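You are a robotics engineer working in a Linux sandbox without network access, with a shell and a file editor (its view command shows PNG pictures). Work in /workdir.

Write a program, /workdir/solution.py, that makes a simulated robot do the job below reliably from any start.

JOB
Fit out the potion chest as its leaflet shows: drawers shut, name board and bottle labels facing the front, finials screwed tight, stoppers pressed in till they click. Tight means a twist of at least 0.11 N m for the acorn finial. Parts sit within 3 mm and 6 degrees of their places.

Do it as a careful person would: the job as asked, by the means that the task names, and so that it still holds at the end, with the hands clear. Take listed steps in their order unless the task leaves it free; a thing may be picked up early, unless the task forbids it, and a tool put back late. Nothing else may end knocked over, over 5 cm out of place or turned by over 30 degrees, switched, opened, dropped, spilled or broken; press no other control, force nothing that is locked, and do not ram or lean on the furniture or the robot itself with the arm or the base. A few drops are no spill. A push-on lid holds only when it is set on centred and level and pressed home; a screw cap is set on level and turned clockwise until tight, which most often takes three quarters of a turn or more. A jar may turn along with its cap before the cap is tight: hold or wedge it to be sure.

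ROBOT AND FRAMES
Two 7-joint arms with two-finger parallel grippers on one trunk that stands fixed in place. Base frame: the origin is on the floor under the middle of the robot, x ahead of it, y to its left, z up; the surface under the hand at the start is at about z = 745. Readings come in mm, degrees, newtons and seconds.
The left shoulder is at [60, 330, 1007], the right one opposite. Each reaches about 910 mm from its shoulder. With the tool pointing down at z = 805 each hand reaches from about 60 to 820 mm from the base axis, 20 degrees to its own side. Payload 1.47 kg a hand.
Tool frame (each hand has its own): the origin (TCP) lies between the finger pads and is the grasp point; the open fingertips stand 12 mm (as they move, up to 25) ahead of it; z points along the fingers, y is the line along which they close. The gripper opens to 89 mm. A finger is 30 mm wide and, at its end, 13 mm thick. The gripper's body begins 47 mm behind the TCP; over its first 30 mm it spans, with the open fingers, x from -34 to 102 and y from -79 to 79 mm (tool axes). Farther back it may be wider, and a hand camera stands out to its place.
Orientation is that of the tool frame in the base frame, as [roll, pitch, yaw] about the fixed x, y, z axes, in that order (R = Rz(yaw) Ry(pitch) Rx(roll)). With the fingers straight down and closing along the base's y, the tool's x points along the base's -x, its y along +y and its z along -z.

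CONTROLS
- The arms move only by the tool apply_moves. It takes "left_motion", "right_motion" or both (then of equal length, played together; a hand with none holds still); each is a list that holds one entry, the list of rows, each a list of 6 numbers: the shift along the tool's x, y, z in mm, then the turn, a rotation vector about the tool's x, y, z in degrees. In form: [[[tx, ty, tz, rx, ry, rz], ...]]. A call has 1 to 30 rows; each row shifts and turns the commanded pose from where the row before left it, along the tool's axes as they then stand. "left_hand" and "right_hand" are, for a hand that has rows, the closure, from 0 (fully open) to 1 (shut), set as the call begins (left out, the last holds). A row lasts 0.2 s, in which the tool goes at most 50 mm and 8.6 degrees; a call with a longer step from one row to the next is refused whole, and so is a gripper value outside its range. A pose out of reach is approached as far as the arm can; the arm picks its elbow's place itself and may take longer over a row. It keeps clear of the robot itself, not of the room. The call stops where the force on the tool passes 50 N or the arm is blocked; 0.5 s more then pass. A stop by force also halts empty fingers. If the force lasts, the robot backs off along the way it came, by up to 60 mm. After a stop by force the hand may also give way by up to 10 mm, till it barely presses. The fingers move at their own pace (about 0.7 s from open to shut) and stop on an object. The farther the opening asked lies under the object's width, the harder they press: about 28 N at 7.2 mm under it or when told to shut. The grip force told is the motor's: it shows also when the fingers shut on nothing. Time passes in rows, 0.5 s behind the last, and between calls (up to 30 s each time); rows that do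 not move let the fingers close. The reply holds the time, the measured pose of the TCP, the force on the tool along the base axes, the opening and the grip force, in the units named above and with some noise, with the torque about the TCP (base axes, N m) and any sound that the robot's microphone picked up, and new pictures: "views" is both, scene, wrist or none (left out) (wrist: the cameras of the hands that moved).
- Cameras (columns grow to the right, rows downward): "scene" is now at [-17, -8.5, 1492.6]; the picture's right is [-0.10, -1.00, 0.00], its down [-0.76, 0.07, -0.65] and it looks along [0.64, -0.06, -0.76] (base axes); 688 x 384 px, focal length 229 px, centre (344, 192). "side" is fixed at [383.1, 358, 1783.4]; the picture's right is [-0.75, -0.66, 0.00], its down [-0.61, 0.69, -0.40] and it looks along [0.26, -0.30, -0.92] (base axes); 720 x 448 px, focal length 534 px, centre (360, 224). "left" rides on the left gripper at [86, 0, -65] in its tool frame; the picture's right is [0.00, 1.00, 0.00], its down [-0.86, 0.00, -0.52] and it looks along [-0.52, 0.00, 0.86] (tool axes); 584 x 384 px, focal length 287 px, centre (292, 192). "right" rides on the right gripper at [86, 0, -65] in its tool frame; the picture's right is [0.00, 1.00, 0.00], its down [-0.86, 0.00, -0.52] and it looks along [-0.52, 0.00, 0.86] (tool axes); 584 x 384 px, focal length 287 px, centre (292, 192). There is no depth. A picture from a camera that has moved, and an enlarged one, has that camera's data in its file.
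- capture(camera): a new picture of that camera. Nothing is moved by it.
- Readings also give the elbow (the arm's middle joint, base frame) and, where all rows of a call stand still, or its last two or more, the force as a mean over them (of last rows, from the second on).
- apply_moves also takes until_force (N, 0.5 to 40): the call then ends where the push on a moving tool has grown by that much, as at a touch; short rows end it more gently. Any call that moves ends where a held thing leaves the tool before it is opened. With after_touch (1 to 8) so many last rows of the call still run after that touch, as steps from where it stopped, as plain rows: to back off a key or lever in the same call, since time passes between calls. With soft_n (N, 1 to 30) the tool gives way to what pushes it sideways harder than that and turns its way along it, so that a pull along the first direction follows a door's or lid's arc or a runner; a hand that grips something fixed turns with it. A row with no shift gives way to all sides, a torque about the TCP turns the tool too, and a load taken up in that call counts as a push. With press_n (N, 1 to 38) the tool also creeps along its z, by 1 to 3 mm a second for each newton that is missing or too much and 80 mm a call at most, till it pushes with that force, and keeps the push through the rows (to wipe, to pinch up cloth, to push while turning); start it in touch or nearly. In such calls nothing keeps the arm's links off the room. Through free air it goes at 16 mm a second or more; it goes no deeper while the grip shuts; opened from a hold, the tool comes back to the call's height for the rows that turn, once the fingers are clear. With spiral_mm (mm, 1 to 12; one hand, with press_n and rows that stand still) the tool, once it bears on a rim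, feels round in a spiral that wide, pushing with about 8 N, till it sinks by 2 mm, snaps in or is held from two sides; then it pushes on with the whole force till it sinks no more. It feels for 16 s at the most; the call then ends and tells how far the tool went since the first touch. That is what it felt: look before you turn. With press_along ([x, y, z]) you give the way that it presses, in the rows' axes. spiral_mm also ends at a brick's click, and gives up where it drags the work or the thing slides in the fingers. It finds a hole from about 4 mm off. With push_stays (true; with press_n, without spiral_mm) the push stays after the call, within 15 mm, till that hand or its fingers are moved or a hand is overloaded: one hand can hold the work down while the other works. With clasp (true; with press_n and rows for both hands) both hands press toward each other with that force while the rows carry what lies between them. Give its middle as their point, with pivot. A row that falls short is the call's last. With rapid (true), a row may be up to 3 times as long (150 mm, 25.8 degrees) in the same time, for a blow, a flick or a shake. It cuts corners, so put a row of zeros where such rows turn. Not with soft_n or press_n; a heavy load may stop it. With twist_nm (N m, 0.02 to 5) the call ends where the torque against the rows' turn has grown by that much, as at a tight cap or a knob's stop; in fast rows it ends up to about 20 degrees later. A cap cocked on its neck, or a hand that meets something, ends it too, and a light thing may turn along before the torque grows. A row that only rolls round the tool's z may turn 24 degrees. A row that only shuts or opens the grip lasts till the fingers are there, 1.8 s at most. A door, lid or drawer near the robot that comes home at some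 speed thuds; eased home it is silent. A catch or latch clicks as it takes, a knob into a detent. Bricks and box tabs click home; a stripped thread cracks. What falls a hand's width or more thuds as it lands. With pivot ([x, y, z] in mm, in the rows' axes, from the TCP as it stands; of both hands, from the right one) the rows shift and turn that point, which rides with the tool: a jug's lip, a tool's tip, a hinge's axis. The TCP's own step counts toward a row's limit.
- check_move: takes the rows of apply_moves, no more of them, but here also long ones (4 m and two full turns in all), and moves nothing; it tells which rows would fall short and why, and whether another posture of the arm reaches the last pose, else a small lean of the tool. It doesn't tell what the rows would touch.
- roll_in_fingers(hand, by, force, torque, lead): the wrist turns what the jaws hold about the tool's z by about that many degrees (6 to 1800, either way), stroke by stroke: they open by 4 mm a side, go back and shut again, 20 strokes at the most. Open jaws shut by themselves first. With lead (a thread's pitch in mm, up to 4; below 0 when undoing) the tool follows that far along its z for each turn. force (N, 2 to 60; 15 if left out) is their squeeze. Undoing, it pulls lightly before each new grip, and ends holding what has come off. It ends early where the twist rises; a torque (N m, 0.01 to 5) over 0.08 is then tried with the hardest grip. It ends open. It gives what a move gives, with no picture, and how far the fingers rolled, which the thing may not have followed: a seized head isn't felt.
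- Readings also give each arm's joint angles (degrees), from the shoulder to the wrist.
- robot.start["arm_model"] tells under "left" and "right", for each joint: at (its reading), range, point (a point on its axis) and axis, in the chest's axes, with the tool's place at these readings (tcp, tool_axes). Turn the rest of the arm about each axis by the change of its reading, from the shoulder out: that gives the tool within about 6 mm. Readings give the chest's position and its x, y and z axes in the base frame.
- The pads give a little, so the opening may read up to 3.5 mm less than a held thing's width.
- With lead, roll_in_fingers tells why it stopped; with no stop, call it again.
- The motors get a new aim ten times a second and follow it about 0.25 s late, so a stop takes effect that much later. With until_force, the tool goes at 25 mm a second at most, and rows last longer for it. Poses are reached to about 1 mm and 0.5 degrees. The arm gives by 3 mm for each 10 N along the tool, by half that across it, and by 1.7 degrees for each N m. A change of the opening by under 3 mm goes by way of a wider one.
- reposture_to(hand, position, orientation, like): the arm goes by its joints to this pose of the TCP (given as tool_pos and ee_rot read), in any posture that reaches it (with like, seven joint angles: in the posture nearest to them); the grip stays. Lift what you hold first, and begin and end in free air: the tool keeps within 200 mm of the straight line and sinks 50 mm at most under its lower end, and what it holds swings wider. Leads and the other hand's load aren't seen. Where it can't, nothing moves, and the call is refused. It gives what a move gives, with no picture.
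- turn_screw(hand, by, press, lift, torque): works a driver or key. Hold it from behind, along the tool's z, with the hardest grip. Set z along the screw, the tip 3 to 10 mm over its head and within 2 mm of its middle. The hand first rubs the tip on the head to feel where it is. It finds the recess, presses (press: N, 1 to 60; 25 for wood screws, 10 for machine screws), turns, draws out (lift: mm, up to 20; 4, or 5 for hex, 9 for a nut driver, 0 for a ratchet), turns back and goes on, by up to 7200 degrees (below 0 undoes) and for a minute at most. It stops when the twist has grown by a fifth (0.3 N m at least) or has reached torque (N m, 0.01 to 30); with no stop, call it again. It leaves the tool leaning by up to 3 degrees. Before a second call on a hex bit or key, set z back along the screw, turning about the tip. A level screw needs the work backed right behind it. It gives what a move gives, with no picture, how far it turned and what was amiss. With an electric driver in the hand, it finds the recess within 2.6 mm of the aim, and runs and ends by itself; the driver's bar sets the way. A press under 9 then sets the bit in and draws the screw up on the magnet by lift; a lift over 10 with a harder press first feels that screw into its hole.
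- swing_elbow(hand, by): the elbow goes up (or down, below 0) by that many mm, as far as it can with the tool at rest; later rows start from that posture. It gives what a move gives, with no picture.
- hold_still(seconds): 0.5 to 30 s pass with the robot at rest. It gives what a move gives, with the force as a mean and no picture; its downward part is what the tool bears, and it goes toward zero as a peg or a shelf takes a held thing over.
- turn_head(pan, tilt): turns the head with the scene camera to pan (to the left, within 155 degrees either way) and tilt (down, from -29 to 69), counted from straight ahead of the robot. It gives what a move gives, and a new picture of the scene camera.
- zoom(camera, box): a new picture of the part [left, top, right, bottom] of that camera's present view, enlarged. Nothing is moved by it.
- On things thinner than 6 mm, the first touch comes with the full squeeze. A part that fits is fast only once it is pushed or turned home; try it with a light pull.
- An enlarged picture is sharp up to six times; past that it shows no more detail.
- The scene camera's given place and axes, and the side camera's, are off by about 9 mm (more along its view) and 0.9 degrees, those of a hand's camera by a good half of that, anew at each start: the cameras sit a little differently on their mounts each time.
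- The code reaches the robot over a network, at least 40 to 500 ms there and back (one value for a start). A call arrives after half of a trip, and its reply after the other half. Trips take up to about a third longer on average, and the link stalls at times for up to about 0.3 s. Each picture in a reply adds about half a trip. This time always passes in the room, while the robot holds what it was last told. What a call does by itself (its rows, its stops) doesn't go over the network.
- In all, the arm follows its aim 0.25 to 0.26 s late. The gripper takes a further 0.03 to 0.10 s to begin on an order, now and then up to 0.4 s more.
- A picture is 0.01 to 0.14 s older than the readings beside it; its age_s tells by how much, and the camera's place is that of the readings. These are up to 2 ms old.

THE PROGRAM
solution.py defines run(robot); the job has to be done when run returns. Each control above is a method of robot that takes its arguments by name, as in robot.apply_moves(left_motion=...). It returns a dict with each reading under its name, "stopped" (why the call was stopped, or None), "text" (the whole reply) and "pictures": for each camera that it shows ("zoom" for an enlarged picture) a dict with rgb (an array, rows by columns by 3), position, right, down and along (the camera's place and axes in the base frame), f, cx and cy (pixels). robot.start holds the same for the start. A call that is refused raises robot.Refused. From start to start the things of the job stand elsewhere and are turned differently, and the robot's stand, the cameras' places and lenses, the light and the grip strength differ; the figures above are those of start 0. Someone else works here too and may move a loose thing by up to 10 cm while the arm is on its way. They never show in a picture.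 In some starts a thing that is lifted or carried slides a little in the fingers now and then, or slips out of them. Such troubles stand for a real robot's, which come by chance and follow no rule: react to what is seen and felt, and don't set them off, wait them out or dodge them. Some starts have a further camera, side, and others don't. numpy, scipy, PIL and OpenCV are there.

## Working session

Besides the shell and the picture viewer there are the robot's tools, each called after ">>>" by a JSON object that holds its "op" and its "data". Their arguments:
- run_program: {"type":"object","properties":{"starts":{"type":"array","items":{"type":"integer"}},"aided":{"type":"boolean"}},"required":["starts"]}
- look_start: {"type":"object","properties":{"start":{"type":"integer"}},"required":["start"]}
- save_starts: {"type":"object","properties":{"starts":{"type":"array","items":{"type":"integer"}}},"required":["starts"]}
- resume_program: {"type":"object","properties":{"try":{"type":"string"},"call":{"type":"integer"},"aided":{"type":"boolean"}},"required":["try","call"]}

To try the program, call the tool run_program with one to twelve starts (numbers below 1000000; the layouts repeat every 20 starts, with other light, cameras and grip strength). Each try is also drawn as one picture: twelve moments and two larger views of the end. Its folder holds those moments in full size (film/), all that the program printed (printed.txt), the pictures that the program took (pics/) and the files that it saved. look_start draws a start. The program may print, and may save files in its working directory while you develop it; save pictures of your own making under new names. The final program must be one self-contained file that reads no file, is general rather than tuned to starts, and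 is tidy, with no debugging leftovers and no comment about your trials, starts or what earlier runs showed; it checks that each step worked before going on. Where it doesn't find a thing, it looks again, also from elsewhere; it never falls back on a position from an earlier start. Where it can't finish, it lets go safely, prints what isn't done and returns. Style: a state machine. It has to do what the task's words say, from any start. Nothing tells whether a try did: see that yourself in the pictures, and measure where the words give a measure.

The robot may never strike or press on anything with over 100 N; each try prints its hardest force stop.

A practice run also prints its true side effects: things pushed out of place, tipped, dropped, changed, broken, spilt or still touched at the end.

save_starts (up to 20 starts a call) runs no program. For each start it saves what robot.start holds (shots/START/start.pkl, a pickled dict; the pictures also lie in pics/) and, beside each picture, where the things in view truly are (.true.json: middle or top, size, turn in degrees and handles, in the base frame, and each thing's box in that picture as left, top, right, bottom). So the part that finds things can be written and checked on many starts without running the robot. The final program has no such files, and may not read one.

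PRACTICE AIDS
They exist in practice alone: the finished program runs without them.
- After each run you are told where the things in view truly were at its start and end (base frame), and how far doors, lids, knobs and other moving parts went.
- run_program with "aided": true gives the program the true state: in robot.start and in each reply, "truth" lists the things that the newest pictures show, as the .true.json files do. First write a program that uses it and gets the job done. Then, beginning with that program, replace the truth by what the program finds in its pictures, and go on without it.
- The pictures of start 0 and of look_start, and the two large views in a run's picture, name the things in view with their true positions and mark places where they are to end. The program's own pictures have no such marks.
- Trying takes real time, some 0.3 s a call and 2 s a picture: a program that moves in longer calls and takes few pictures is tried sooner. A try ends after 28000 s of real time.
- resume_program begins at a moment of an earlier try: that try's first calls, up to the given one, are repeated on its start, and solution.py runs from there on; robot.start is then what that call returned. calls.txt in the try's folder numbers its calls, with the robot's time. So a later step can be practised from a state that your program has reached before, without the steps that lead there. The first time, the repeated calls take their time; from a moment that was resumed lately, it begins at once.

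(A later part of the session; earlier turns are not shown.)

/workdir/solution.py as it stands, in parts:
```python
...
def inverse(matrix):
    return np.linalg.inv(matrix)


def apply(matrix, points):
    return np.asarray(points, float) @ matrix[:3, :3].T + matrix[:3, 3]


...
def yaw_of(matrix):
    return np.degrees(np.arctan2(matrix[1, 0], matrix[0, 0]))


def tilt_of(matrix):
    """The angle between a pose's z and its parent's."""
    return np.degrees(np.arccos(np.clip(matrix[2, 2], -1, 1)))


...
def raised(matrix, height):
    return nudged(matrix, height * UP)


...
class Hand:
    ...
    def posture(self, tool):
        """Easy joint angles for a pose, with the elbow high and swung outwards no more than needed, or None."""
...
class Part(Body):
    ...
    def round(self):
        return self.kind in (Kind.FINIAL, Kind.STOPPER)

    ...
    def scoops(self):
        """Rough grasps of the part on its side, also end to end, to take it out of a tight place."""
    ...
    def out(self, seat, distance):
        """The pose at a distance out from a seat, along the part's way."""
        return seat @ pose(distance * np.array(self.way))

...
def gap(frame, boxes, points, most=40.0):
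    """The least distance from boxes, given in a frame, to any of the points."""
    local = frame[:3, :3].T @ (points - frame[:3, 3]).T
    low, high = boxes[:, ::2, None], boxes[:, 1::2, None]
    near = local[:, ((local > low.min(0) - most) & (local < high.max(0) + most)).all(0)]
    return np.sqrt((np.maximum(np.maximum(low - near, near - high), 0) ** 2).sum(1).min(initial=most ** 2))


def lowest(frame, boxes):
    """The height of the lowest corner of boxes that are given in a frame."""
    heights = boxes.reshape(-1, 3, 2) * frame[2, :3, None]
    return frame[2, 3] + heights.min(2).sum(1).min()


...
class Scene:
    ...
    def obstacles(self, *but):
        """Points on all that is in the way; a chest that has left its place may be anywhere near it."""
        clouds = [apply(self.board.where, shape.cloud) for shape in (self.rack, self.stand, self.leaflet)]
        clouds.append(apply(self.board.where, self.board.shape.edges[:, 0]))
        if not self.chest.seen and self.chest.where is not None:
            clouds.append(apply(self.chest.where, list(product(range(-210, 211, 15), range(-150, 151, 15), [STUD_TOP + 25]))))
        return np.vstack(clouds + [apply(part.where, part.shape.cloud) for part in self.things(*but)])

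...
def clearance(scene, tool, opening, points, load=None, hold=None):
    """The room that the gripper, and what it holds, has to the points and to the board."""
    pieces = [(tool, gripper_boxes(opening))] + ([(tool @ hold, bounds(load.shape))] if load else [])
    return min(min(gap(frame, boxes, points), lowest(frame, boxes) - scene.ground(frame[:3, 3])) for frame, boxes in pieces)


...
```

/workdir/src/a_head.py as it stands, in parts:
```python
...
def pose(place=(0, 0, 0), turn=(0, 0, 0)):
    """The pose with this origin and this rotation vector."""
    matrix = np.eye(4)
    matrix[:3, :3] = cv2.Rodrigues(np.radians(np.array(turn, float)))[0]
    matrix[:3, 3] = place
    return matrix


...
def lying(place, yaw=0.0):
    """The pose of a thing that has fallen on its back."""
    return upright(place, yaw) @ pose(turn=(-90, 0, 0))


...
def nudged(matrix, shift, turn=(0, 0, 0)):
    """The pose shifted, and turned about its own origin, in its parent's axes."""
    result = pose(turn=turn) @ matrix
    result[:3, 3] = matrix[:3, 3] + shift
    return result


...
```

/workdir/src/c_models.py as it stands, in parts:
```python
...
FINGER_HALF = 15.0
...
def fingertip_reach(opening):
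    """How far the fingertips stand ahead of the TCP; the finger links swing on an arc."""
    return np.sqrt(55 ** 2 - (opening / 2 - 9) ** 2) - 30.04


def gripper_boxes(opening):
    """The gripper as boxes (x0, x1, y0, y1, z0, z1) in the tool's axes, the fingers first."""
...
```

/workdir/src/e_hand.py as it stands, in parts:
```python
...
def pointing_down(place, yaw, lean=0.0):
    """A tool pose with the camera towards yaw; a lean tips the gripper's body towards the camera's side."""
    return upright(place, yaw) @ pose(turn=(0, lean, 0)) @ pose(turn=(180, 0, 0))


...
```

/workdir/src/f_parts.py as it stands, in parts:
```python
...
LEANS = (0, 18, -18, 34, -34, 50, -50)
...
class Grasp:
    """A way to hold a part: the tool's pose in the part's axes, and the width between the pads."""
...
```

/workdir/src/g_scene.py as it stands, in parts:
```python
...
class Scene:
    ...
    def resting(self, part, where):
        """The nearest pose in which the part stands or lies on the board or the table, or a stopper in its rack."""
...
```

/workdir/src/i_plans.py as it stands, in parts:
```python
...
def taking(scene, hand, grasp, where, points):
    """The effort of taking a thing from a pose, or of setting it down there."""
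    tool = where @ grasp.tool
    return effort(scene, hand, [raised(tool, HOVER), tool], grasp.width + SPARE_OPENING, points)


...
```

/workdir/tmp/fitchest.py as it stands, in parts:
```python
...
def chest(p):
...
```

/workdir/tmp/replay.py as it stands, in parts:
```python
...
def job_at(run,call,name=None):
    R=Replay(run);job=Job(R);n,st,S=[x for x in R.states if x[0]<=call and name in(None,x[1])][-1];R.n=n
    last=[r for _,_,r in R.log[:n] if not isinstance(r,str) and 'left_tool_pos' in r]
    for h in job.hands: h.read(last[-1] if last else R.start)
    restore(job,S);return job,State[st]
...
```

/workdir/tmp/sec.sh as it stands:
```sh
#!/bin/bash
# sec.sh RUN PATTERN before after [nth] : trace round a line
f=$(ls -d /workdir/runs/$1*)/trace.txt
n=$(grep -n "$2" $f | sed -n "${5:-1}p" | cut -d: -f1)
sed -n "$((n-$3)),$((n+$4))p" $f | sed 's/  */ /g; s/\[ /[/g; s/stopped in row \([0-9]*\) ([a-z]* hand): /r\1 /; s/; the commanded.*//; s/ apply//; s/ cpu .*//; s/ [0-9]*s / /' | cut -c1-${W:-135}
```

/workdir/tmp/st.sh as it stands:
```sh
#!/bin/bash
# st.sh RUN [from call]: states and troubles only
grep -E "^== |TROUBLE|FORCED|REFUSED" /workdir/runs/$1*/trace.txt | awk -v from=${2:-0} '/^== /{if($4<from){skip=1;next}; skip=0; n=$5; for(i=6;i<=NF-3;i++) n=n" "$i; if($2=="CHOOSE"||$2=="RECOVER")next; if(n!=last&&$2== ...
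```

>>> {"op": "run_program", "data": {"starts": [143,144,145,148,149,131,133,136], "aided": true}}

```text
start 143: the program ran to its end; ended at 1836 s after 770 calls; force stops 0; side effects: none; picture: runs/038_start143/film.png
truly, at the start (base frame, mm): potion chest middle [574.0, -281.0, 854.0], turned -88.0 degrees; pink chest drawer middle [366.0, 8.0, 773.0], turned -88.0 degrees; cream chest drawer middle [368.0, -87.0, 773.0], turned -88.0 degrees; blue chest drawer middle [363.0, 103.0, 773.0], turned -88.0 degrees; potions name board middle [598.0, 10.0, 783.0], turned -88.0 degrees; purple potion bottle middle [495.0, 24.0, 789.0], turned 154.0 degrees; teal potion bottle middle [524.0, -33.0, 789.0], turned -118.0 degrees; orange potion bottle middle [520.0, 107.0, 789.0], turned -103.0 degrees; red potion bottle middle [460.0, -44.0, 789.0], turned -68.0 degrees; acorn finial middle [509.0, -125.0, 770.0], turned -73.0 degrees; acorn finial middle [572.0, -111.0, 770.0], turned 92.0 degrees; cork stopper middle [334.0, -198.0, 770.0], turned 92.0 degrees; cork stopper middle [336.0, -258.0, 770.0], turned 92.0 degrees; cork stopper middle [337.0, -318.0, 770.0], turned 92.0 degrees; cork stopper middle [339.0, -378.0, 770.0], turned 92.0 degrees; folded green t-shirt middle [457.0, 305.0, 776.0], turned -89.0 degrees
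truly, at the end (base frame, mm): potion chest middle [577.0, -281.0, 854.0], turned -88.0 degrees; pink chest drawer middle [566.0, -215.0, 789.0], turned -88.0 degrees; cream chest drawer middle [568.0, -281.0, 789.0], turned -88.0 degrees; blue chest drawer middle [570.0, -347.0, 789.0], turned -88.0 degrees; potions name board middle [615.0, -280.0, 931.0], turned -88.0 degrees; purple potion bottle middle [560.0, -206.0, 853.0], turned -88.0 degrees; teal potion bottle middle [562.0, -256.0, 853.0], turned -90.0 degrees; orange potion bottle middle [563.0, -306.0, 853.0], turned -88.0 degrees; red potion bottle middle [565.0, -356.0, 853.0], turned -89.0 degrees; acorn finial middle [612.0, -182.0, 961.0], turned -64.0 degrees; acorn finial middle [618.0, -377.0, 961.0], turned 53.0 degrees; cork stopper middle [560.0, -206.0, 892.0], turned -113.0 degrees; cork stopper middle [563.0, -306.0, 892.0], turned -140.0 degrees; cork stopper middle [562.0, -256.0, 892.0], turned -173.0 degrees; cork stopper middle [565.0, -356.0, 892.0], turned -90.0 degrees; sign letter a middle [337.0, 497.0, 751.0], turned -70.0 degrees
align: forced drop of left finial
align: forced drop of purple bottle
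check: the teal bottle does not sit in its place
approach: the red bottle is not where it was
press: forced loss
align: forced drop of teal bottle's stopper
the chest is fitted out
real 1854 cpu 186 sim 1836 calls 770

start 144: the program ran to its end; ended at 1931 s after 765 calls; force stops 0; side effects: none; picture: runs/038_start144/film.png
truly, at the start (base frame, mm): potion chest middle [564.0, -203.0, 854.0], turned -89.0 degrees; pink chest drawer middle [360.0, 89.0, 773.0], turned -89.0 degrees; cream chest drawer middle [362.0, -6.0, 773.0], turned -89.0 degrees; blue chest drawer middle [359.0, 184.0, 773.0], turned -89.0 degrees; potions name board middle [593.0, 87.0, 783.0], turned -89.0 degrees; purple potion bottle middle [493.0, 116.0, 789.0], turned -64.0 degrees; teal potion bottle middle [518.0, 46.0, 789.0], turned -119.0 degrees; orange potion bottle middle [517.0, 186.0, 789.0], turned -104.0 degrees; red potion bottle middle [456.0, 48.0, 789.0], turned 29.0 degrees; acorn finial middle [489.0, -34.0, 770.0], turned 91.0 degrees; acorn finial middle [551.0, -26.0, 770.0], turned -79.0 degrees; cork stopper middle [325.0, -116.0, 770.0], turned 91.0 degrees; cork stopper middle [326.0, -176.0, 770.0], turned 91.0 degrees; cork stopper middle [327.0, -236.0, 770.0], turned 91.0 degrees; cork stopper middle [327.0, -296.0, 770.0], turned 91.0 degrees; chest project board middle [460.0, -65.0, 755.0], turned -89.0 degrees
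truly, at the end (base frame, mm): potion chest middle [566.0, -203.0, 854.0], turned -89.0 degrees; pink chest drawer middle [556.0, -137.0, 789.0], turned -89.0 degrees; cream chest drawer middle [557.0, -203.0, 789.0], turned -89.0 degrees; blue chest drawer middle [558.0, -269.0, 789.0], turned -89.0 degrees; potions name board middle [604.0, -202.0, 931.0], turned -89.0 degrees; purple potion bottle middle [550.0, -129.0, 853.0], turned -90.0 degrees; teal potion bottle middle [551.0, -178.0, 853.0], turned -89.0 degrees; orange potion bottle middle [553.0, -228.0, 853.0], turned -89.0 degrees; red potion bottle middle [552.0, -279.0, 853.0], turned -88.0 degrees; acorn finial middle [602.0, -105.0, 961.0], turned -143.0 degrees; acorn finial middle [605.0, -300.0, 961.0], turned 118.0 degrees; cork stopper middle [551.0, -178.0, 892.0], turned -137.0 degrees; cork stopper middle [550.0, -129.0, 892.0], turned -124.0 degrees; cork stopper middle [553.0, -229.0, 894.0], turned -107.0 degrees; cork stopper middle [552.0, -279.0, 892.0], turned -86.0 degrees; purple t-shirt middle [481.0, -538.0, 783.0]
align: forced drop of right finial
align: forced drop of teal bottle
press: forced loss
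align: forced drop of orange bottle's stopper
insert: the orange bottle's stopper sticks on its way in
insert: the orange bottle's stopper sticks on its way in
insert: the orange bottle's stopper sticks on its way in
insert: the orange bottle's stopper sticks on its way in
the chest is fitted out
real 1962 cpu 170 sim 1930 calls 765

start 145: the program ran to its end; ended at 1635 s after 703 calls; force stops 0; side effects: none; picture: runs/038_start145/film.png
truly, at the start (base frame, mm): potion chest middle [566.0, -179.0, 854.0], turned -88.0 degrees; pink chest drawer middle [356.0, 109.0, 773.0], turned -88.0 degrees; cream chest drawer middle [359.0, 14.0, 773.0], turned -88.0 degrees; blue chest drawer middle [353.0, 204.0, 773.0], turned -88.0 degrees; potions name board middle [588.0, 112.0, 783.0], turned -88.0 degrees; purple potion bottle middle [506.0, 147.0, 789.0], turned -130.0 degrees; teal potion bottle middle [515.0, 70.0, 789.0], turned -118.0 degrees; orange potion bottle middle [510.0, 209.0, 789.0], turned -103.0 degrees; red potion bottle middle [450.0, 57.0, 789.0], turned -68.0 degrees; acorn finial middle [487.0, -11.0, 770.0], turned 92.0 degrees; acorn finial middle [562.0, -9.0, 770.0], turned 92.0 degrees; cork stopper middle [325.0, -97.0, 770.0], turned 92.0 degrees; cork stopper middle [327.0, -157.0, 770.0], turned 92.0 degrees; cork stopper middle [329.0, -217.0, 770.0], turned 92.0 degrees; cork stopper middle [331.0, -277.0, 770.0], turned 92.0 degrees; chest project board middle [458.0, -42.0, 755.0], turned -88.0 degrees
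truly, at the end (base frame, mm): potion chest middle [568.0, -178.0, 854.0], turned -88.0 degrees; pink chest drawer middle [557.0, -113.0, 789.0], turned -88.0 degrees; cream chest drawer middle [559.0, -179.0, 789.0], turned -88.0 degrees; blue chest drawer middle [561.0, -245.0, 789.0], turned -88.0 degrees; potions name board middle [606.0, -177.0, 931.0], turned -88.0 degrees; purple potion bottle middle [551.0, -104.0, 853.0], turned -88.0 degrees; teal potion bottle middle [553.0, -154.0, 853.0], turned -88.0 degrees; orange potion bottle middle [554.0, -204.0, 853.0], turned -88.0 degrees; red potion bottle middle [556.0, -253.0, 853.0], turned -89.0 degrees; acorn finial middle [602.0, -80.0, 961.0], turned 122.0 degrees; acorn finial middle [609.0, -275.0, 961.0], turned 175.0 degrees; cork stopper middle [554.0, -204.0, 892.0], turned -152.0 degrees; cork stopper middle [551.0, -104.0, 892.0], turned 95.0 degrees; cork stopper middle [553.0, -154.0, 892.0], turned -154.0 degrees; cork stopper middle [556.0, -253.0, 892.0], turned -106.0 degrees; purple t-shirt middle [481.0, -538.0, 783.0]
align: forced drop of right finial
align: forced drop of teal bottle
align: forced drop of teal bottle's stopper
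press: forced loss
the chest is fitted out
real 1646 cpu 146 sim 1635 calls 703

start 148: the program ran to its end; ended at 2227 s after 895 calls; force stops 0; side effects: stopper is still touched; picture: runs/038_start148/film.png
truly, at the start (base frame, mm): potion chest middle [520.0, -80.0, 854.0], turned -90.0 degrees; pink chest drawer middle [320.0, 215.0, 773.0], turned -90.0 degrees; cream chest drawer middle [320.0, 120.0, 773.0], turned -90.0 degrees; blue chest drawer middle [320.0, 310.0, 773.0], turned -90.0 degrees; potions name board middle [552.0, 210.0, 783.0], turned -90.0 degrees; purple potion bottle middle [452.0, 240.0, 789.0], turned -65.0 degrees; teal potion bottle middle [477.0, 170.0, 789.0], turned -120.0 degrees; orange potion bottle middle [477.0, 310.0, 789.0], turned -105.0 degrees; red potion bottle middle [406.0, 172.0, 789.0], turned 50.0 degrees; acorn finial middle [447.0, 90.0, 770.0], turned 90.0 degrees; acorn finial middle [509.0, 82.0, 770.0], turned 140.0 degrees; cork stopper middle [282.0, 10.0, 770.0], turned 90.0 degrees; cork stopper middle [282.0, -50.0, 770.0], turned 90.0 degrees; cork stopper middle [282.0, -110.0, 770.0], turned 90.0 degrees; cork stopper middle [282.0, -170.0, 770.0], turned 90.0 degrees; chest project board middle [417.0, 60.0, 755.0], turned -90.0 degrees
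truly, at the end (base frame, mm): potion chest middle [520.0, -80.0, 854.0], turned -91.0 degrees; pink chest drawer middle [512.0, -14.0, 789.0], turned -91.0 degrees; cream chest drawer middle [511.0, -80.0, 789.0], turned -91.0 degrees; blue chest drawer middle [510.0, -147.0, 789.0], turned -91.0 degrees; potions name board middle [559.0, -81.0, 931.0], turned -91.0 degrees; purple potion bottle middle [507.0, -5.0, 853.0], turned -94.0 degrees; teal potion bottle middle [506.0, -54.0, 853.0], turned -92.0 degrees; orange potion bottle middle [505.0, -105.0, 853.0], turned -91.0 degrees; red potion bottle middle [505.0, -155.0, 853.0], turned -91.0 degrees; acorn finial middle [559.0, 17.0, 961.0], turned -82.0 degrees; acorn finial middle [557.0, -178.0, 961.0], turned 161.0 degrees; cork stopper middle [282.0, 10.0, 770.0], turned 90.0 degrees; cork stopper middle [282.0, -50.0, 770.0], turned 90.0 degrees; cork stopper middle [54.0, 88.0, 750.0], turned -88.0 degrees; cork stopper middle [282.0, -170.0, 770.0], turned 90.0 degrees; folded green t-shirt middle [407.0, 505.0, 776.0], turned -89.0 degrees
align: forced drop of right finial
align: forced drop of teal bottle
align: forced drop of purple bottle's stopper
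align: the chest is not where it was
search: the right arm was stopped on its way
search: the right arm was stopped on its way
search: the right arm was stopped on its way
search: the right arm was stopped on its way
search: the right arm was stopped on its way
search: the purple bottle's stopper slipped out of the fingers
search: the right arm was stopped on its way
not found: purple bottle's stopper
not done: purple bottle's stopper, teal bottle's stopper, orange bottle's stopper, red bottle's stopper
real 2152 cpu 263 sim 2226 calls 895

start 149: the program ran to its end; ended at 1633 s after 612 calls; force stops 0; side effects: none; picture: runs/038_start149/film.png
truly, at the start (base frame, mm): potion chest middle [568.0, -196.0, 854.0], turned -88.0 degrees; pink chest drawer middle [359.0, 93.0, 773.0], turned -88.0 degrees; cream chest drawer middle [362.0, -2.0, 773.0], turned -88.0 degrees; blue chest drawer middle [357.0, 188.0, 773.0], turned -88.0 degrees; potions name board middle [592.0, 95.0, 783.0], turned -88.0 degrees; purple potion bottle middle [491.0, 122.0, 789.0], turned -63.0 degrees; teal potion bottle middle [518.0, 53.0, 789.0], turned -118.0 degrees; orange potion bottle middle [514.0, 193.0, 789.0], turned -103.0 degrees; red potion bottle middle [451.0, 60.0, 789.0], turned 119.0 degrees; acorn finial middle [503.0, -42.0, 770.0], turned -163.0 degrees; acorn finial middle [565.0, -26.0, 770.0], turned 92.0 degrees; cork stopper middle [328.0, -113.0, 770.0], turned 92.0 degrees; cork stopper middle [329.0, -173.0, 770.0], turned 92.0 degrees; cork stopper middle [331.0, -233.0, 770.0], turned 92.0 degrees; cork stopper middle [332.0, -293.0, 770.0], turned 92.0 degrees; chest project board middle [461.0, -59.0, 755.0], turned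 -88.0 degrees
truly, at the end (base frame, mm): potion chest middle [570.0, -196.0, 854.0], turned -88.0 degrees; pink chest drawer middle [559.0, -130.0, 789.0], turned -88.0 degrees; cream chest drawer middle [561.0, -196.0, 789.0], turned -88.0 degrees; blue chest drawer middle [563.0, -262.0, 789.0], turned -88.0 degrees; potions name board middle [608.0, -195.0, 931.0], turned -88.0 degrees; purple potion bottle middle [553.0, -121.0, 853.0], turned -89.0 degrees; teal potion bottle middle [554.0, -171.0, 853.0], turned -89.0 degrees; orange potion bottle middle [556.0, -221.0, 853.0], turned -88.0 degrees; red potion bottle middle [558.0, -271.0, 853.0], turned -88.0 degrees; acorn finial middle [605.0, -97.0, 961.0], turned -115.0 degrees; acorn finial middle [611.0, -292.0, 961.0], turned 175.0 degrees; cork stopper middle [504.0, -253.0, 765.0], turned 0.0 degrees; cork stopper middle [554.0, -171.0, 892.0], turned -133.0 degrees; cork stopper middle [553.0, -121.0, 892.0], turned 157.0 degrees; cork stopper middle [558.0, -271.0, 892.0], turned -110.0 degrees; purple t-shirt middle [481.0, -538.0, 783.0]
align: forced drop of left finial
align: forced drop of red bottle
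press: forced loss
align: forced drop of orange bottle's stopper
there is no way to fit the orange bottle's stopper
not done: orange bottle's stopper
real 1644 cpu 151 sim 1632 calls 612

start 131: the program ran to its end; ended at 1665 s after 648 calls; force stops 0; side effects: none; picture: runs/038_start131/film.png
truly, at the start (base frame, mm): potion chest middle [518.0, -237.0, 854.0], turned -90.0 degrees; pink chest drawer middle [315.0, 57.0, 773.0], turned -90.0 degrees; cream chest drawer middle [316.0, -38.0, 773.0], turned -90.0 degrees; blue chest drawer middle [337.0, 167.0, 773.0], turned 131.0 degrees; potions name board middle [548.0, 54.0, 783.0], turned -90.0 degrees; purple potion bottle middle [448.0, 83.0, 789.0], turned -65.0 degrees; teal potion bottle middle [473.0, 13.0, 789.0], turned -120.0 degrees; orange potion bottle middle [487.0, 156.0, 789.0], turned 94.0 degrees; red potion bottle middle [408.0, 2.0, 789.0], turned -70.0 degrees; acorn finial middle [444.0, -67.0, 770.0], turned 90.0 degrees; acorn finial middle [507.0, -60.0, 770.0], turned -160.0 degrees; cork stopper middle [279.0, -149.0, 770.0], turned 90.0 degrees; cork stopper middle [280.0, -209.0, 770.0], turned 90.0 degrees; cork stopper middle [280.0, -269.0, 770.0], turned 90.0 degrees; cork stopper middle [281.0, -329.0, 770.0], turned 90.0 degrees; chest project board middle [414.0, -97.0, 755.0], turned -90.0 degrees
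truly, at the end (base frame, mm): potion chest middle [520.0, -236.0, 854.0], turned -88.0 degrees; pink chest drawer middle [510.0, -170.0, 789.0], turned -88.0 degrees; cream chest drawer middle [512.0, -236.0, 789.0], turned -88.0 degrees; blue chest drawer middle [513.0, -302.0, 789.0], turned -88.0 degrees; potions name board middle [559.0, -236.0, 931.0], turned -88.0 degrees; purple potion bottle middle [503.0, -162.0, 853.0], turned -88.0 degrees; teal potion bottle middle [505.0, -211.0, 853.0], turned -89.0 degrees; orange potion bottle middle [507.0, -261.0, 853.0], turned -88.0 degrees; red potion bottle middle [508.0, -311.0, 853.0], turned -88.0 degrees; acorn finial middle [555.0, -138.0, 961.0], turned -18.0 degrees; acorn finial middle [561.0, -332.0, 961.0], turned -37.0 degrees; cork stopper middle [503.0, -161.0, 892.0], turned -147.0 degrees; cork stopper middle [505.0, -211.0, 892.0], turned 146.0 degrees; cork stopper middle [507.0, -261.0, 892.0], turned -136.0 degrees; cork stopper middle [508.0, -311.0, 892.0], turned -134.0 degrees; purple t-shirt middle [431.0, -588.0, 783.0]
grasp: the left finial is not between the fingers
align: forced drop of left finial
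align: forced drop of red bottle
press: forced loss
align: forced drop of teal bottle's stopper
the chest is fitted out
real 1740 cpu 159 sim 1665 calls 648

start 133: the program ran to its end; ended at 1589 s after 627 calls; force stops 0; side effects: none; picture: runs/038_start133/film.png
truly, at the start (base frame, mm): potion chest middle [574.0, -241.0, 854.0], turned -88.0 degrees; pink chest drawer middle [365.0, 48.0, 773.0], turned -88.0 degrees; cream chest drawer middle [368.0, -47.0, 773.0], turned -88.0 degrees; blue chest drawer middle [362.0, 143.0, 773.0], turned -88.0 degrees; potions name board middle [598.0, 50.0, 783.0], turned -88.0 degrees; purple potion bottle middle [505.0, 92.0, 789.0], turned -20.0 degrees; teal potion bottle middle [524.0, 8.0, 789.0], turned -118.0 degrees; orange potion bottle middle [520.0, 148.0, 789.0], turned -103.0 degrees; red potion bottle middle [459.0, -4.0, 789.0], turned -68.0 degrees; acorn finial middle [492.0, -88.0, 770.0], turned -25.0 degrees; acorn finial middle [571.0, -71.0, 770.0], turned 92.0 degrees; cork stopper middle [333.0, -158.0, 770.0], turned 92.0 degrees; cork stopper middle [335.0, -218.0, 770.0], turned 92.0 degrees; cork stopper middle [336.0, -278.0, 770.0], turned 92.0 degrees; cork stopper middle [338.0, -338.0, 770.0], turned 92.0 degrees; chest project board middle [467.0, -104.0, 755.0], turned -88.0 degrees
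truly, at the end (base frame, mm): potion chest middle [575.0, -240.0, 854.0], turned -89.0 degrees; pink chest drawer middle [565.0, -174.0, 789.0], turned -89.0 degrees; cream chest drawer middle [566.0, -240.0, 789.0], turned -89.0 degrees; blue chest drawer middle [567.0, -307.0, 789.0], turned -89.0 degrees; potions name board middle [614.0, -240.0, 931.0], turned -89.0 degrees; purple potion bottle middle [559.0, -166.0, 853.0], turned -90.0 degrees; teal potion bottle middle [560.0, -216.0, 853.0], turned -88.0 degrees; orange potion bottle middle [562.0, -265.0, 853.0], turned -88.0 degrees; red potion bottle middle [562.0, -316.0, 853.0], turned -89.0 degrees; acorn finial middle [612.0, -142.0, 961.0], turned 4.0 degrees; acorn finial middle [615.0, -337.0, 961.0], turned -153.0 degrees; cork stopper middle [560.0, -216.0, 892.0], turned -132.0 degrees; cork stopper middle [559.0, -166.0, 892.0], turned 21.0 degrees; cork stopper middle [562.0, -265.0, 892.0], turned -130.0 degrees; cork stopper middle [562.0, -316.0, 892.0], turned -101.0 degrees; sign letter a middle [337.0, 547.0, 751.0], turned -70.0 degrees
align: forced drop of left finial
align: forced drop of purple bottle
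align: forced drop of purple bottle's stopper
press: forced loss
the chest is fitted out
real 1576 cpu 135 sim 1589 calls 627

start 136: the program ran to its end; ended at 1616 s after 699 calls; force stops 0; side effects: none; picture: runs/038_start136/film.png
truly, at the start (base frame, mm): potion chest middle [526.0, -155.0, 854.0], turned -90.0 degrees; pink chest drawer middle [324.0, 139.0, 773.0], turned -90.0 degrees; cream chest drawer middle [325.0, 44.0, 773.0], turned -90.0 degrees; blue chest drawer middle [324.0, 234.0, 773.0], turned -90.0 degrees; potions name board middle [557.0, 135.0, 783.0], turned -90.0 degrees; purple potion bottle middle [457.0, 165.0, 789.0], turned -65.0 degrees; teal potion bottle middle [482.0, 95.0, 789.0], turned -120.0 degrees; orange potion bottle middle [482.0, 235.0, 789.0], turned -105.0 degrees; red potion bottle middle [417.0, 85.0, 789.0], turned -70.0 degrees; acorn finial middle [454.0, -2.0, 770.0], turned 152.0 degrees; acorn finial middle [527.0, 15.0, 770.0], turned 90.0 degrees; cork stopper middle [287.0, -66.0, 770.0], turned 90.0 degrees; cork stopper middle [288.0, -126.0, 770.0], turned 90.0 degrees; cork stopper middle [288.0, -186.0, 770.0], turned 90.0 degrees; cork stopper middle [288.0, -246.0, 770.0], turned 90.0 degrees; chest project board middle [422.0, -15.0, 755.0], turned -90.0 degrees
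truly, at the end (base frame, mm): potion chest middle [527.0, -154.0, 854.0], turned -90.0 degrees; pink chest drawer middle [518.0, -88.0, 789.0], turned -90.0 degrees; cream chest drawer middle [519.0, -154.0, 789.0], turned -90.0 degrees; blue chest drawer middle [519.0, -220.0, 789.0], turned -90.0 degrees; potions name board middle [565.0, -153.0, 931.0], turned -90.0 degrees; purple potion bottle middle [512.0, -80.0, 853.0], turned -90.0 degrees; teal potion bottle middle [513.0, -130.0, 853.0], turned -90.0 degrees; orange potion bottle middle [512.0, -179.0, 853.0], turned -91.0 degrees; red potion bottle middle [513.0, -230.0, 853.0], turned -90.0 degrees; acorn finial middle [565.0, -56.0, 961.0], turned -99.0 degrees; acorn finial middle [565.0, -251.0, 961.0], turned -63.0 degrees; cork stopper middle [513.0, -130.0, 892.0], turned -167.0 degrees; cork stopper middle [512.0, -179.0, 892.0], turned -150.0 degrees; cork stopper middle [513.0, -230.0, 892.0], turned 180.0 degrees; cork stopper middle [512.0, -80.0, 892.0], turned 22.0 degrees; purple t-shirt middle [431.0, -488.0, 783.0]
align: forced drop of right finial
align: forced drop of red bottle
press: forced loss
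align: forced drop of orange bottle's stopper
the chest is fitted out
real 1717 cpu 156 sim 1616 calls 699
```

```bash
cd /workdir; tmp/st.sh 038_start144 600 | cut -c1-900;  W=160 tmp/sec.sh 038_start144 "sticks on its way" 22 1; W=160 tmp/sec.sh 038_start144 "== PRESS.*orange" 24 14
```

```text
SEA 
[orange bottle's stopper] APP609r GRA LIF ALI INS <TROUBLE the orange bottle's stopper sticks on its way in> SET APP645r GRA LIF ALI INS <TROUBLE the orange bottle's stopper sticks on its way in> ALI INS <TROUBLE the orange bottle's stopper sticks on its way in> SET APP686r GRA LIF ALI INS <TROUBLE the orange bottle's stopper sticks on its way in> ALI INS PRE CHE 
[red bottle's stopper] APP732r GRA <FORCED SPARE red bottle's stopper [ 0. -7.4 40.77] 18 False> LIF ALI INS PRE CHE INS FIN 
624 r [536.4 -225.7 910.2] F [0.5 1. -0.4] w 20.0 J7 -10.7 3.0 
625 capture right [('orange potio', [551.0, -228.0, 853.0], -89.0, 0), ('cork stopper', [551.0, -178.0, 892.0], -137.0, 0), ('cork stopper', [552.0, -228.0, 905
 fit chest 1.01 [-0.48 0.19 -0.5 ] [-0.14 -0.19 0.22] @ [564.7 -203.7 854.15] -88.7
 fit chest 1.02 [-0.57 0.17 -0.53] [-0.17 -0.18 0.16] @ [564.68 -203.61 854.13] -88.8
 fit orange bottle's stopper 0.29 [0.02 0. 0.01] [0.01 0. -0. ] @ [551.76 -228.01 905.38] -98.8
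 fit orange bottle's stopper 0.28 [0.01 0.18 0.21] [0.5 0.14 -0.02] @ [551.94 -228.03 905.59] -98.8
 hold [-0.01 -0.02 0. ] [-0. -0.01 0. ] true-est [0.38 0.05 0.24] 0 0
 fit orange bottle 1.03 [-0.45 -0.11 0.04] [-0.06 0.54 -1.78] @ [550.71 -228.46 852.8 ] -90.6
 fit orange bottle 0.97 [-0.26 0.34 -0.12] [0.2 0.62 0.35] @ [550.42 -228.46 852.67] -90.6
== INSERT call 625 orange bottle's stopper right
626 r [534.6 -226.1 909.3] F [-1.2 0.5 0.1] w 20.0 J7 -10.6 
627 r [535.9 -226.4 909.5] F [0.9 -0.5 0.2] w 20.0 J7 -10.6 
628 r [534.7 -225.9 909.2] F [-0.3 0. -0.1] w 20.0 J7 -10.6 
629 r [534.8 -226. 909.3] F [-0.4 -0.2 -0.4] w 20.0 J7 -10.6 
630 r [536.1 -225.5 909.4] F [0.3 -0.4 -0.3] w 20.0 J7 -10.1 
631 r [535.3 -227. 909.1] F [0.3 0.3 -0.5] w 20.0 J7 -10.2 
632 r [535.6 -226. 909.1] F [0.3 -0.8 0.2] w 20.0 J7 -10.2 
633 r [535.9 -225.5 902.9] F [-0.3 0.2 0.1] w 20.0 J7 -9.3 4.0 ['r7 TOUCH
634 r [536.2 -225.5 902.9] F [-0.8 -0.1 0.2] w 20.0 J7 -9.4 4.0 ['r3 TOUCH
635 r [536. -225.3 902.8] F [0.5 0. 0.8] w 20.0 J7 -9.7 4.0 ['r3 TOUCH
636 r [536. -225.3 903. ] F [-0.5 -0.6 0.6] w 20.0 J7 -9.9 4.0 ['r4 TOUCH
637 r [536.2 -225.4 902.9] F [-0.2 -0.4 1. ] w 20.0 J7 -9.7 4.0 ['r4 TOUCH
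 TROUBLE the orange bottle's stopper sticks on its way in
== RECOVER call 637 orange bottle's stopper right
 fit chest 0.96 [-0.75 0.56 -0.82] [-0.09 -0.05 -0.31] @ [564.6 -202.92 853.83] -89.3
 fit orange bottle's stopper 0.44 [0.06 -0. -0.08] [0.02 -0.02 0. ] @ [551.88 -227.66 926.24] -89.1
 fit orange bottle's stopper 0.47 [0.01 -0.04 -0.05] [0.91 -0.33 0.19] @ [551.84 -227.62 926.26] -88.9
 hold [0.08 -0.06 -0. ] [0. -0.02 -0.02] true-est [0.23 0.66 0.13] 0 0
 fit orange bottle 0.99 [0.17 -0.55 0.02] [-1.18 -0.02 0.42] @ [549.94 -228.21 852.4 ] -88.9
 fit orange bottle 1.05 [0.8 -0.07 0.07] [-0.69 -0.57 2.38] @ [550.58 -228.18 852.72] -88.7
713 r [535.1 -227.3 932.2] F [0.4 0.1 -1.2] w 19.8 J7 -8.0 
714 r [535.5 -227.7 912.6] F [0.6 -0.2 0.3] w 19.8 J7 -6.2 3.0 
715 capture right [('orange potio', [552.0, -228.0, 853.0], -90.0, 0), ('cork stopper', [551.0, -178.0, 892.0], -137.0, 0), ('cork stopper', [551.0, -228.0, 904
 fit chest 0.89 [0.72 0.49 -0.43] [-0.19 -0.18 0.17] @ [564.93 -203.67 854.22] -89.2
 fit chest 0.90 [0.7 0.5 -0.42] [-0.18 -0.17 0.16] @ [564.94 -203.65 854.23] -89.2
 fit orange bottle's stopper 0.36 [-0.02 -0. -2.52] [0.02 -0.01 0. ] @ [551.07 -228.07 903.92] -89.2
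 fit orange bottle's stopper 0.43 [-0.04 0.11 -2.39] [1.39 -0.4 0.02] @ [551.18 -228.06 904.05] -89.2
 hold [2.52 0.04 0. ] [0. -0.02 -0.01] true-est [-0.08 0.07 -0.07] 0 0
 fit orange bottle 0.97 [-0.44 0.29 0.24] [-0.67 -0.25 0.25] @ [551.2 -228.41 853.1 ] -89.0
 fit orange bottle 0.80 [-0.79 0.17 -1.2 ] [-7.52 0.07 0.32] @ [550.48 -228.24 851.68] -88.5
== INSERT call 715 orange bottle's stopper right
716 r [535.4 -227.9 912.4] F [0.4 1. 0. ] w 19.8 J7 -6.2 
717 r [536.2 -228.3 912.3] F [-0.1 -1. 0.3] w 19.8 J7 -6.4 
718 r [536.9 -227.7 903. ] F [-0.6 -0.7 0.1] w 19.8 J7 -5.6 4.0 ['r9 TOUCH
719 r [536.5 -227.9 902.8] F [0.3 0.2 0.1] w 19.8 J7 -5.3 4.0 ['r3 TOUCH
720 r [536.7 -227.8 903. ] F [-0.4 0.9 0.6] w 19.8 J7 -5.5 4.0 ['r3 TOUCH
721 r [536.4 -227.9 902.8] F [0.3 -0.3 0.8] w 19.8 J7 -5.5 4.0 ['r3 TOUCH
722 r [536.7 -227.9 902.8] F [-1. -0.8 1.6] w 19.8 J7 -5.5 4.0 ['r3 TOUCH
== PRESS call 722 orange bottle's stopper right
723 r [536.7 -227.9 902.7] F [-0.4 0.4 0.8] w 19.8 J7 -5.3 8 ['r6 TOUCH
724 r [537.4 -228. 902.9] F [-1.3 0. 1.2] w 19.8 J7 -5.4 15 ['r10 TOUCH
725 r [537.9 -228.4 902.3] F [-4. -2.1 17.7] w 19.8 J7 -5.0 25 
726 r [537.5 -228.4 902.7] F [0. -0.3 -0.5] w 29.9 J7 -5.1 
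727 r [536.5 -227.7 937.1] F [-0.2 -0.5 0.1] w 29.9 J7 -8.5 
== CHECK call 727 orange bottle's stopper right
728 r [536.8 -227.7 937.2] F [-0.8 -0.5 0.2] w 88.8 J7 -8.5 
729 repos r [537.2 -227.7 997.4] F [0.4 -0.1 -0.5] w 88.8 J7 -13.5 
730 repos r [516.3 -223. 997.4] F [-0.5 -0.8 1.1] w 88.8 J7 -151.7 
731 repos r [515.9 -222.7 983.2] F [-0.8 0. 0. ] w 88.8 J7 -151.2 
732 capture right 
 fit chest 1.21 [-0.98 0.75 0.14] [0.04 -0.01 0.07] @ [565.36 -202.96 854.8 ] -89.1
 fit chest 1.21 [-0.99 0.75 0.15] [0.04 -0.01 0.07] @ [565.36 -202.96 854.8 ] -89.1
 fit orange bottle's stopper 1.52 [0.38 0.09 2.48] [-0.05 0.03 0.34] @ [551.52 -228.55 894.77] -88.8
```

```bash
cd /workdir; W=160 tmp/sec.sh 038_start148 "chest is not where" 12 42 | cut -c1-150
```

```text
585 r [348.9 -140.6 860.5] F [0.3 -0.3 -0.8] w 20.2 J7 26.2 12 
586 capture right [('cork stopper', [356.0, -139.0, 843.0], 103.0, 90)] 
 fit purple bottle's stopper 0.80 [-0.5 0.1 0.56] [0.03 0.03 -0. ] @ [355.87 -139.01 842.41] 103.1
 fit purple bottle's stopper 0.82 [-0.48 -0.37 0.33] [0.32 0.42 -0.11] @ [356.09 -138.94 842.87] 102.7
 hold [-0.57 0.51 -0. ] [-0. -0.03 0.03] true-est [0.23 0.02 -0.56] 90 90
== ALIGN call 586 purple bottle's stopper right
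587 repos r [349.4 -139.9 941.8] F [0. 0.3 0.5] w 20.2 J7 24.2 
588 repos r [488.3 -8.3 940.9] F [-0.3 0.6 -1.1] w 20.2 J7 -25.9 
589 repos r [488.5 -7.8 932.9] F [-1.2 0.1 1. ] w 20.2 J7 -24.8 
590 capture right [('cork stopper', [506.0, -5.0, 926.0], -127.0, 0)] 
 fit chest 0.00 [0. 0. 0.] [0. 0. 0.] @ [520.07 -80.29 854.66] -90.8
 fit chest 0.00 [0. 0. 0.] [0. 0. 0.] @ [520.07 -80.29 854.66] -90.8
 TROUBLE the chest is not where it was
== RECOVER call 590 purple bottle's stopper right
591 r [489. -9.3 992.9] F [0.2 -0.6 -0.1] w 20.2 J7 -33.6 12 
== CHOOSE call 591 purple bottle's stopper right
== SEARCH call 591 purple bottle's stopper right
592 repos r [488.5 -9.8 1073.8] F [0.2 0.2 -0.1] w 20.2 J7 -47.4 
593 repos r [368.8 -102.4 1072.5] F [-0.1 -0.1 0.3] w 20.2 J7 -144.4 
594 repos r [369. -101.8 1056.4] F [-0.5 0.5 -0.2] w 20.2 J7 -143.9 
595 capture right [('cork stopper', [370.0, -102.0, 1037.0], -105.0, 65)] 
596 repos r [301.1 45.2 985.8] F [0.2 1.3 0.1] w 20.2 J7 -117.8 
597 repos r [301.6 44.9 945.4] F [0.3 -0.9 -1.1] w 20.2 J7 -115.9 
598 capture right [('cork stopper', [302.0, 45.0, 926.0], -105.0, 66)] 
599 repos r [300.2 236. 945.3] F [-0.1 0. -0.1] w 20.2 J7 -97.9 
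600 capture right [('cork stopper', [301.0, 236.0, 926.0], -116.0, 65)] 
601 repos r [301.3 -92.8 945.3] F [-0.3 -0.7 0.3] w 20.2 J7 -110.7 
602 capture right [('cork stopper', [302.0, -93.0, 926.0], -121.0, 65)] 
603 repos r [301.5 -92.8 986.3] F [-0.4 0.1 -0.7] w 20.2 J7 -112.7 
604 repos r [394.7 253.7 985.5] F [-0.8 1.1 0.9] w 20.2 J7 -101.9 
605 repos r [394.4 254.2 963.9] F [-0.1 0.1 0.1] w 20.2 J7 -100.9 
606 capture right [('cork stopper', [395.0, 254.0, 944.0], -123.0, 66)] 
607 repos r [320.9 -128.5 1032. ] F [-0.7 -0.4 -0.4] w 19.9 J7 -137.5 
608 capture right [('cork stopper', [321.0, -128.0, 1013.0], -106.0, 67)] 
609 REFUSED reposture_to it found no way there; nothing moved
610 r [242.9 199.5 977.7] F [0.4 -1.1 -0.4] w 19.9 J7 -99.9 10 ['right hand out of reach, approached as far as the arm can: row 29 (row']
611 r [242.9 199.6 977.7] F [-0.1 -0.7 0.1] w 19.9 J7 -99.9 10 ['right hand out of reach, approached as far as the arm can: row 1 (row ']
 TROUBLE the right arm was stopped on its way
== RECOVER call 611 purple bottle's stopper right
== CHOOSE call 611 purple bottle's stopper right
== SEARCH call 611 purple bottle's stopper right
612 repos r [368.9 -101.2 1056.8] F [-0.4 -0.2 -0.7] w 19.9 J7 -144.1 
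613 capture right [('cork stopper', [368.0, -102.0, 1038.0], -103.0, 68)] 
614 repos r [300.7 45.9 985.8] F [0.4 0.3 0. ] w 19.9 J7 -117.8 
615 repos r [301.4 45.5 945.8] F [-0.1 0. -0.2] w 19.9 J7 -115.8 
616 capture right [('cork stopper', [301.0, 45.0, 927.0], -103.0, 68)] 
617 repos r [300.5 236.2 945.7] F [-0.5 -0.1 -0.2] w 19.9 J7 -98.1 
618 capture right [('cork stopper', [300.0, 236.0, 927.0], -113.0, 68)] 
619 repos r [301.1 -93.2 945.8] F [-0.3 0.3 -0.8] w 19.9 J7 -110.7 
620 capture right [('cork stopper', [301.0, -93.0, 927.0], -119.0, 68)] 
621 repos r [301.2 -92.2 986.8] F [-0.7 0.1 1.6] w 19.9 J7 -112.5 
622 repos r [394.7 254. 985.6] F [-0.3 0.2 -1.2] w 19.9 J7 -101.9 
623 repos r [394.2 254.2 963.9] F [0.5 -0.2 -0.4] w 19.9 J7 -100.8 
624 capture right [('cork stopper', [394.0, 254.0, 944.0], -120.0, 68)] 
625 repos r [320.1 -128.3 1032.4] F [-0.6 -0.7 -0.8] w 19.9 J7 -137.7 
```

```bash
cd /workdir/tmp; sed -n '/^def chest_shape/,/^def name_board_shape/p' ../solution.py; grep -n "^[A-Z_, ]* = " ../src/c_models.py; cat > t35.py <<'EOF'
from replay import *
job,st=job_at('038_start149',611,'CHOOSE');sc=job.scene;p=[q for q in sc.parts if not q.done][0]
C=inverse(sc.chest.where);print(p.name,apply(C,p.middle),(C@p.where)[:3,2])
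pts=sc.obstacles(p);out=[]
for g in p.scoops():
    t=p.where@g.tool;B=gripper_boxes(g.width+8)
    out.append((min(clearance(sc,x,g.width+8,pts) for x in (t,raised(t,40),raised(t,78))),round(yaw_of(C@t)),round(180-tilt_of(t)),(C@t)[:3,2].round(1),round(g.width),[round(float(clearance(sc,x,g.width+8,pts)),1) for x in (t,raised(t,40),raised(t,78))],[i for i in range(len(B)) if gap(t,B[i:i+1],pts)<1 or lowest(t,B[i:i+1])-sc.level<1],[h.posture(t) is not None for h in job.hands]))
for o in sorted(out,key=lambda o:(-o[0],len(o[6])))[:12]: print(*o[1:])
EOF
python t35.py; grep -h -A12 "== CHECK.*stopper" ../runs/03[2378]*/trace.txt | grep "fit.*stopper" | python -c "
import sys,re,numpy as np
z=np.array([float(re.findall(r'\[(.*?)\]',l)[0].split()[2]) for l in sys.stdin][::2]);print(len(z),np.sort(z)[[0,1,2,len(z)//2,-4,-3,-2,-1]])"
```

```text
def chest_shape():
    ceiling = 55.2
    pieces = [("green", box(-108, 108, -47.1, 50.9, 64.1, CHEST_TOP)),
              ("wood", box(-106, 106, BAY_FRONT, 49.4, ceiling, 64.1)),
              ("green", box(-106, 106, BAY_BACK, 49.4, BAY_FLOOR, ceiling)),
              ("green", box(-106, 106, BAY_FRONT, 49.4, 9.4, BAY_FLOOR)),
              ("green", np.vstack([box(-110.3, 110.3, -48.6, 50.9, 0, 6.8), box(-108.8, 108.8, -47.2, 49.9, 0, 9.4)]))]
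    for side in (-1, 1):
        pieces += [("green", points * (side, 1, 1)) for points in (
            box(28.65, 37.6, BAY_FRONT, BAY_BACK, BAY_FLOOR, ceiling), box(94.9, 106, BAY_FRONT, BAY_BACK, BAY_FLOOR, ceiling),
            box(85, 106, 30, 47.9, CHEST_TOP, SLOT_FLOOR), box(90, 106, 30, 47.9, SLOT_FLOOR, POST_TOP),
            box(85, 90, 30, 36, SLOT_FLOOR, POST_TOP), box(85, 90, 41.9, 47.9, SLOT_FLOOR, POST_TOP))]
        pieces.append(("gold", lathe((2.9, POST_TOP), (2.9, STUD_TOP - 1), (2, STUD_TOP)) + (side * STUD_X, POST_Y, 0)))
    for outline, _, x in BOTTLES.values():
        mouth = outline + 0.95 * unit(outline)
        pieces.append(("wood", loft(mouth, (1, CHEST_TOP - 0.1), (1, CHEST_TOP + 0.02)) + (x, SOCKET_Y, 0)))
    return Shape(pieces, spacing=3.0)


def drawer_shape(colour):
    x, y = DRAWER_HALF
    pieces = [(colour, box(-x, x, -y, 5.6 - y, 0, 38)),
              (colour, np.vstack([box(-x, x, y - 7, y - 4, 0, 38), box(1.5 - x, x - 1.5, y - 7, y, 1.5, 36.5)])),
              (colour, box(-x, 3.8 - x, 5.6 - y, y - 7, 0, 38)), (colour, box(x - 3.8, x, 5.6 - y, y - 7, 0, 38)),
              (colour, box(3.8 - x, x - 3.8, 5.6 - y, y - 7, 0, 1)),
              ("wood", box(3.8 - x, x - 3.8, 5.6 - y, y - 7, 1, 3.5))]
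    on_front = pose((0, -y, KNOB_HEIGHT), (90, 0, 0))
    pieces += [("gold", apply(on_front, lathe((3.3, 0), (3.3, 10)))),
               ("gold", apply(on_front, lathe((7.2, 10), (7.2, 14), (5.1, KNOB_LENGTH))))]
    return Shape(pieces, spacing=2.0)


def name_board_shape():
5:BOARD_HALF = np.array([310.0, 170.0])
6:BOARD_THICKNESS, RACK_FLOOR = 9.0, 2.5
7:BAY_FLOOR, BAY_FRONT, BAY_BACK, BAY_PITCH = 16.4, -45.0, 42.5, 66.25
8:CHEST_TOP, SOCKET_FLOOR, SOCKET_Y = 76.9, 64.0, -13.15
9:POST_X, POST_Y, POST_TOP, SLOT_FLOOR = 95.5, 39.0, 189.5, 148.4
10:STUD_X, STUD_TOP = 97.5, 201.0
11:DRAWER_HALF = np.array([27.85, 42.8])
12:KNOB_LENGTH, KNOB_HEIGHT = 15.3, 12.5
13:BOTTLE_HEIGHT, PLUG_LENGTH = 70.0, 9.3
14:FINGER_HALF = 15.0
17:BOTTLES = {
orange bottle's stopper [ 55.11 -65.74  10.63] [ 1.   -0.03 -0.  ]
-92 34 [ 0.   0.6 -0.8] 27 [0.0, 0.5, 16.3] [1] [True, True]
-92 0 [-0. -0. -1.] 27 [0.0, 0.0, 12.9] [10] [False, True]
59 50 [ 0.4  0.7 -0.6] 28 [0.0, 0.0, 7.4] [1] [True, True]
118 50 [-0.4  0.7 -0.6] 28 [0.0, 0.0, 6.6] [0] [False, True]
-92 18 [ 0.   0.3 -1. ] 27 [0.0, 1.9, 14.2] [0, 1] [True, True]
88 34 [ 0.   0.6 -0.8] 27 [0.0, 0.5, 16.3] [0, 11] [True, True]
88 50 [ 0.   0.8 -0.6] 27 [0.0, 0.0, 15.5] [0, 1] [True, True]
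88 0 [-0. -0. -1.] 27 [0.0, 0.0, 0.0] [11, 12] [False, True]
-62 18 [-0.1  0.3 -1. ] 28 [0.0, 0.0, 8.3] [1, 3, 5] [False, True]
-62 34 [-0.3  0.5 -0.8] 28 [0.0, 0.0, 7.3] [1, 3, 5] [False, True]
118 34 [-0.3  0.5 -0.8] 28 [0.0, 0.0, 7.3] [0, 2, 4] [False, True]
88 18 [ 0.   0.3 -1. ] 27 [0.0, 0.0, 13.1] [0, 1, 11, 12] [True, True]
110 [-0.03 -0.02  0.02  0.35  0.9   1.    1.03  2.48]
```

```bash
cd /workdir/tmp; cat > t36.py <<'EOF'
from replay import *
job,st=job_at('038_start149',611,'CHOOSE');sc=job.scene;p=[q for q in sc.parts if not q.done][0]
def scoops(self,stances,turns,sides):
    corners=apply(self.where,self.shape.corners)-self.middle
    heading=np.degrees(np.arctan2(self.where[1,2],self.where[0,2]))
    for side,(lean,shift),turn in product(sides,stances,turns):
        tool,angle=pointing_down(self.middle,heading+turn,lean),np.radians(abs(lean))
        width=np.ptp(corners@tool[:3,1])
        bite=(-corners[:,2].min()-2-(FINGER_HALF-shift*np.sign(lean))*np.sin(angle))/np.cos(angle)
        yield Grasp(inverse(self.where)@tool@pose((-shift,side,bite-fingertip_reach(width))),width,True)
A=[(l,l/5) for l in (0,18,-18,34,-34)];B=[(l,l/5) for l in LEANS]+[(0,7),(0,-7)]
C=B+[(18,9),(-18,-9),(34,11),(-34,-11)];T=list(range(0,360,30));T2=list(range(0,360,15))
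V=dict(A=(A,T,[0]),B=(B,T,[0]),Bs=(B,T,[0,3,-3]),C=(C,T,[0]),Cs=(C,T,[0,3,-3]),CsT=(C,T2,[0,3,-3]),As=(A,T,[0,3,-3]))
rng=np.random.default_rng(0);pts=sc.obstacles(p);res={k:[] for k in V}
for i in range(50):
    W=sc.resting(p,sc.chest.where@lying((rng.uniform(-110,110),-70,0),rng.uniform(0,360))@pose(-p.shape.middle))
    over=apply(inverse(sc.chest.where)@W,p.shape.corners)[:,1].max()+48.6
    W=nudged(W,-sc.chest.where[:3,1]*(over+rng.uniform(0,10)));p.where=W
    for k,v in V.items(): res[k].append(any(taking(sc,h,g,W,pts)<np.inf for g in scoops(p,*v) for h in job.hands[1:]))
print({k:np.mean(v) for k,v in res.items()})
EOF
time python t36.py
```

```text
Still running in the background as job /tmp/bash_jobs.1000/1f1a056fd03b (pid 7453).
```

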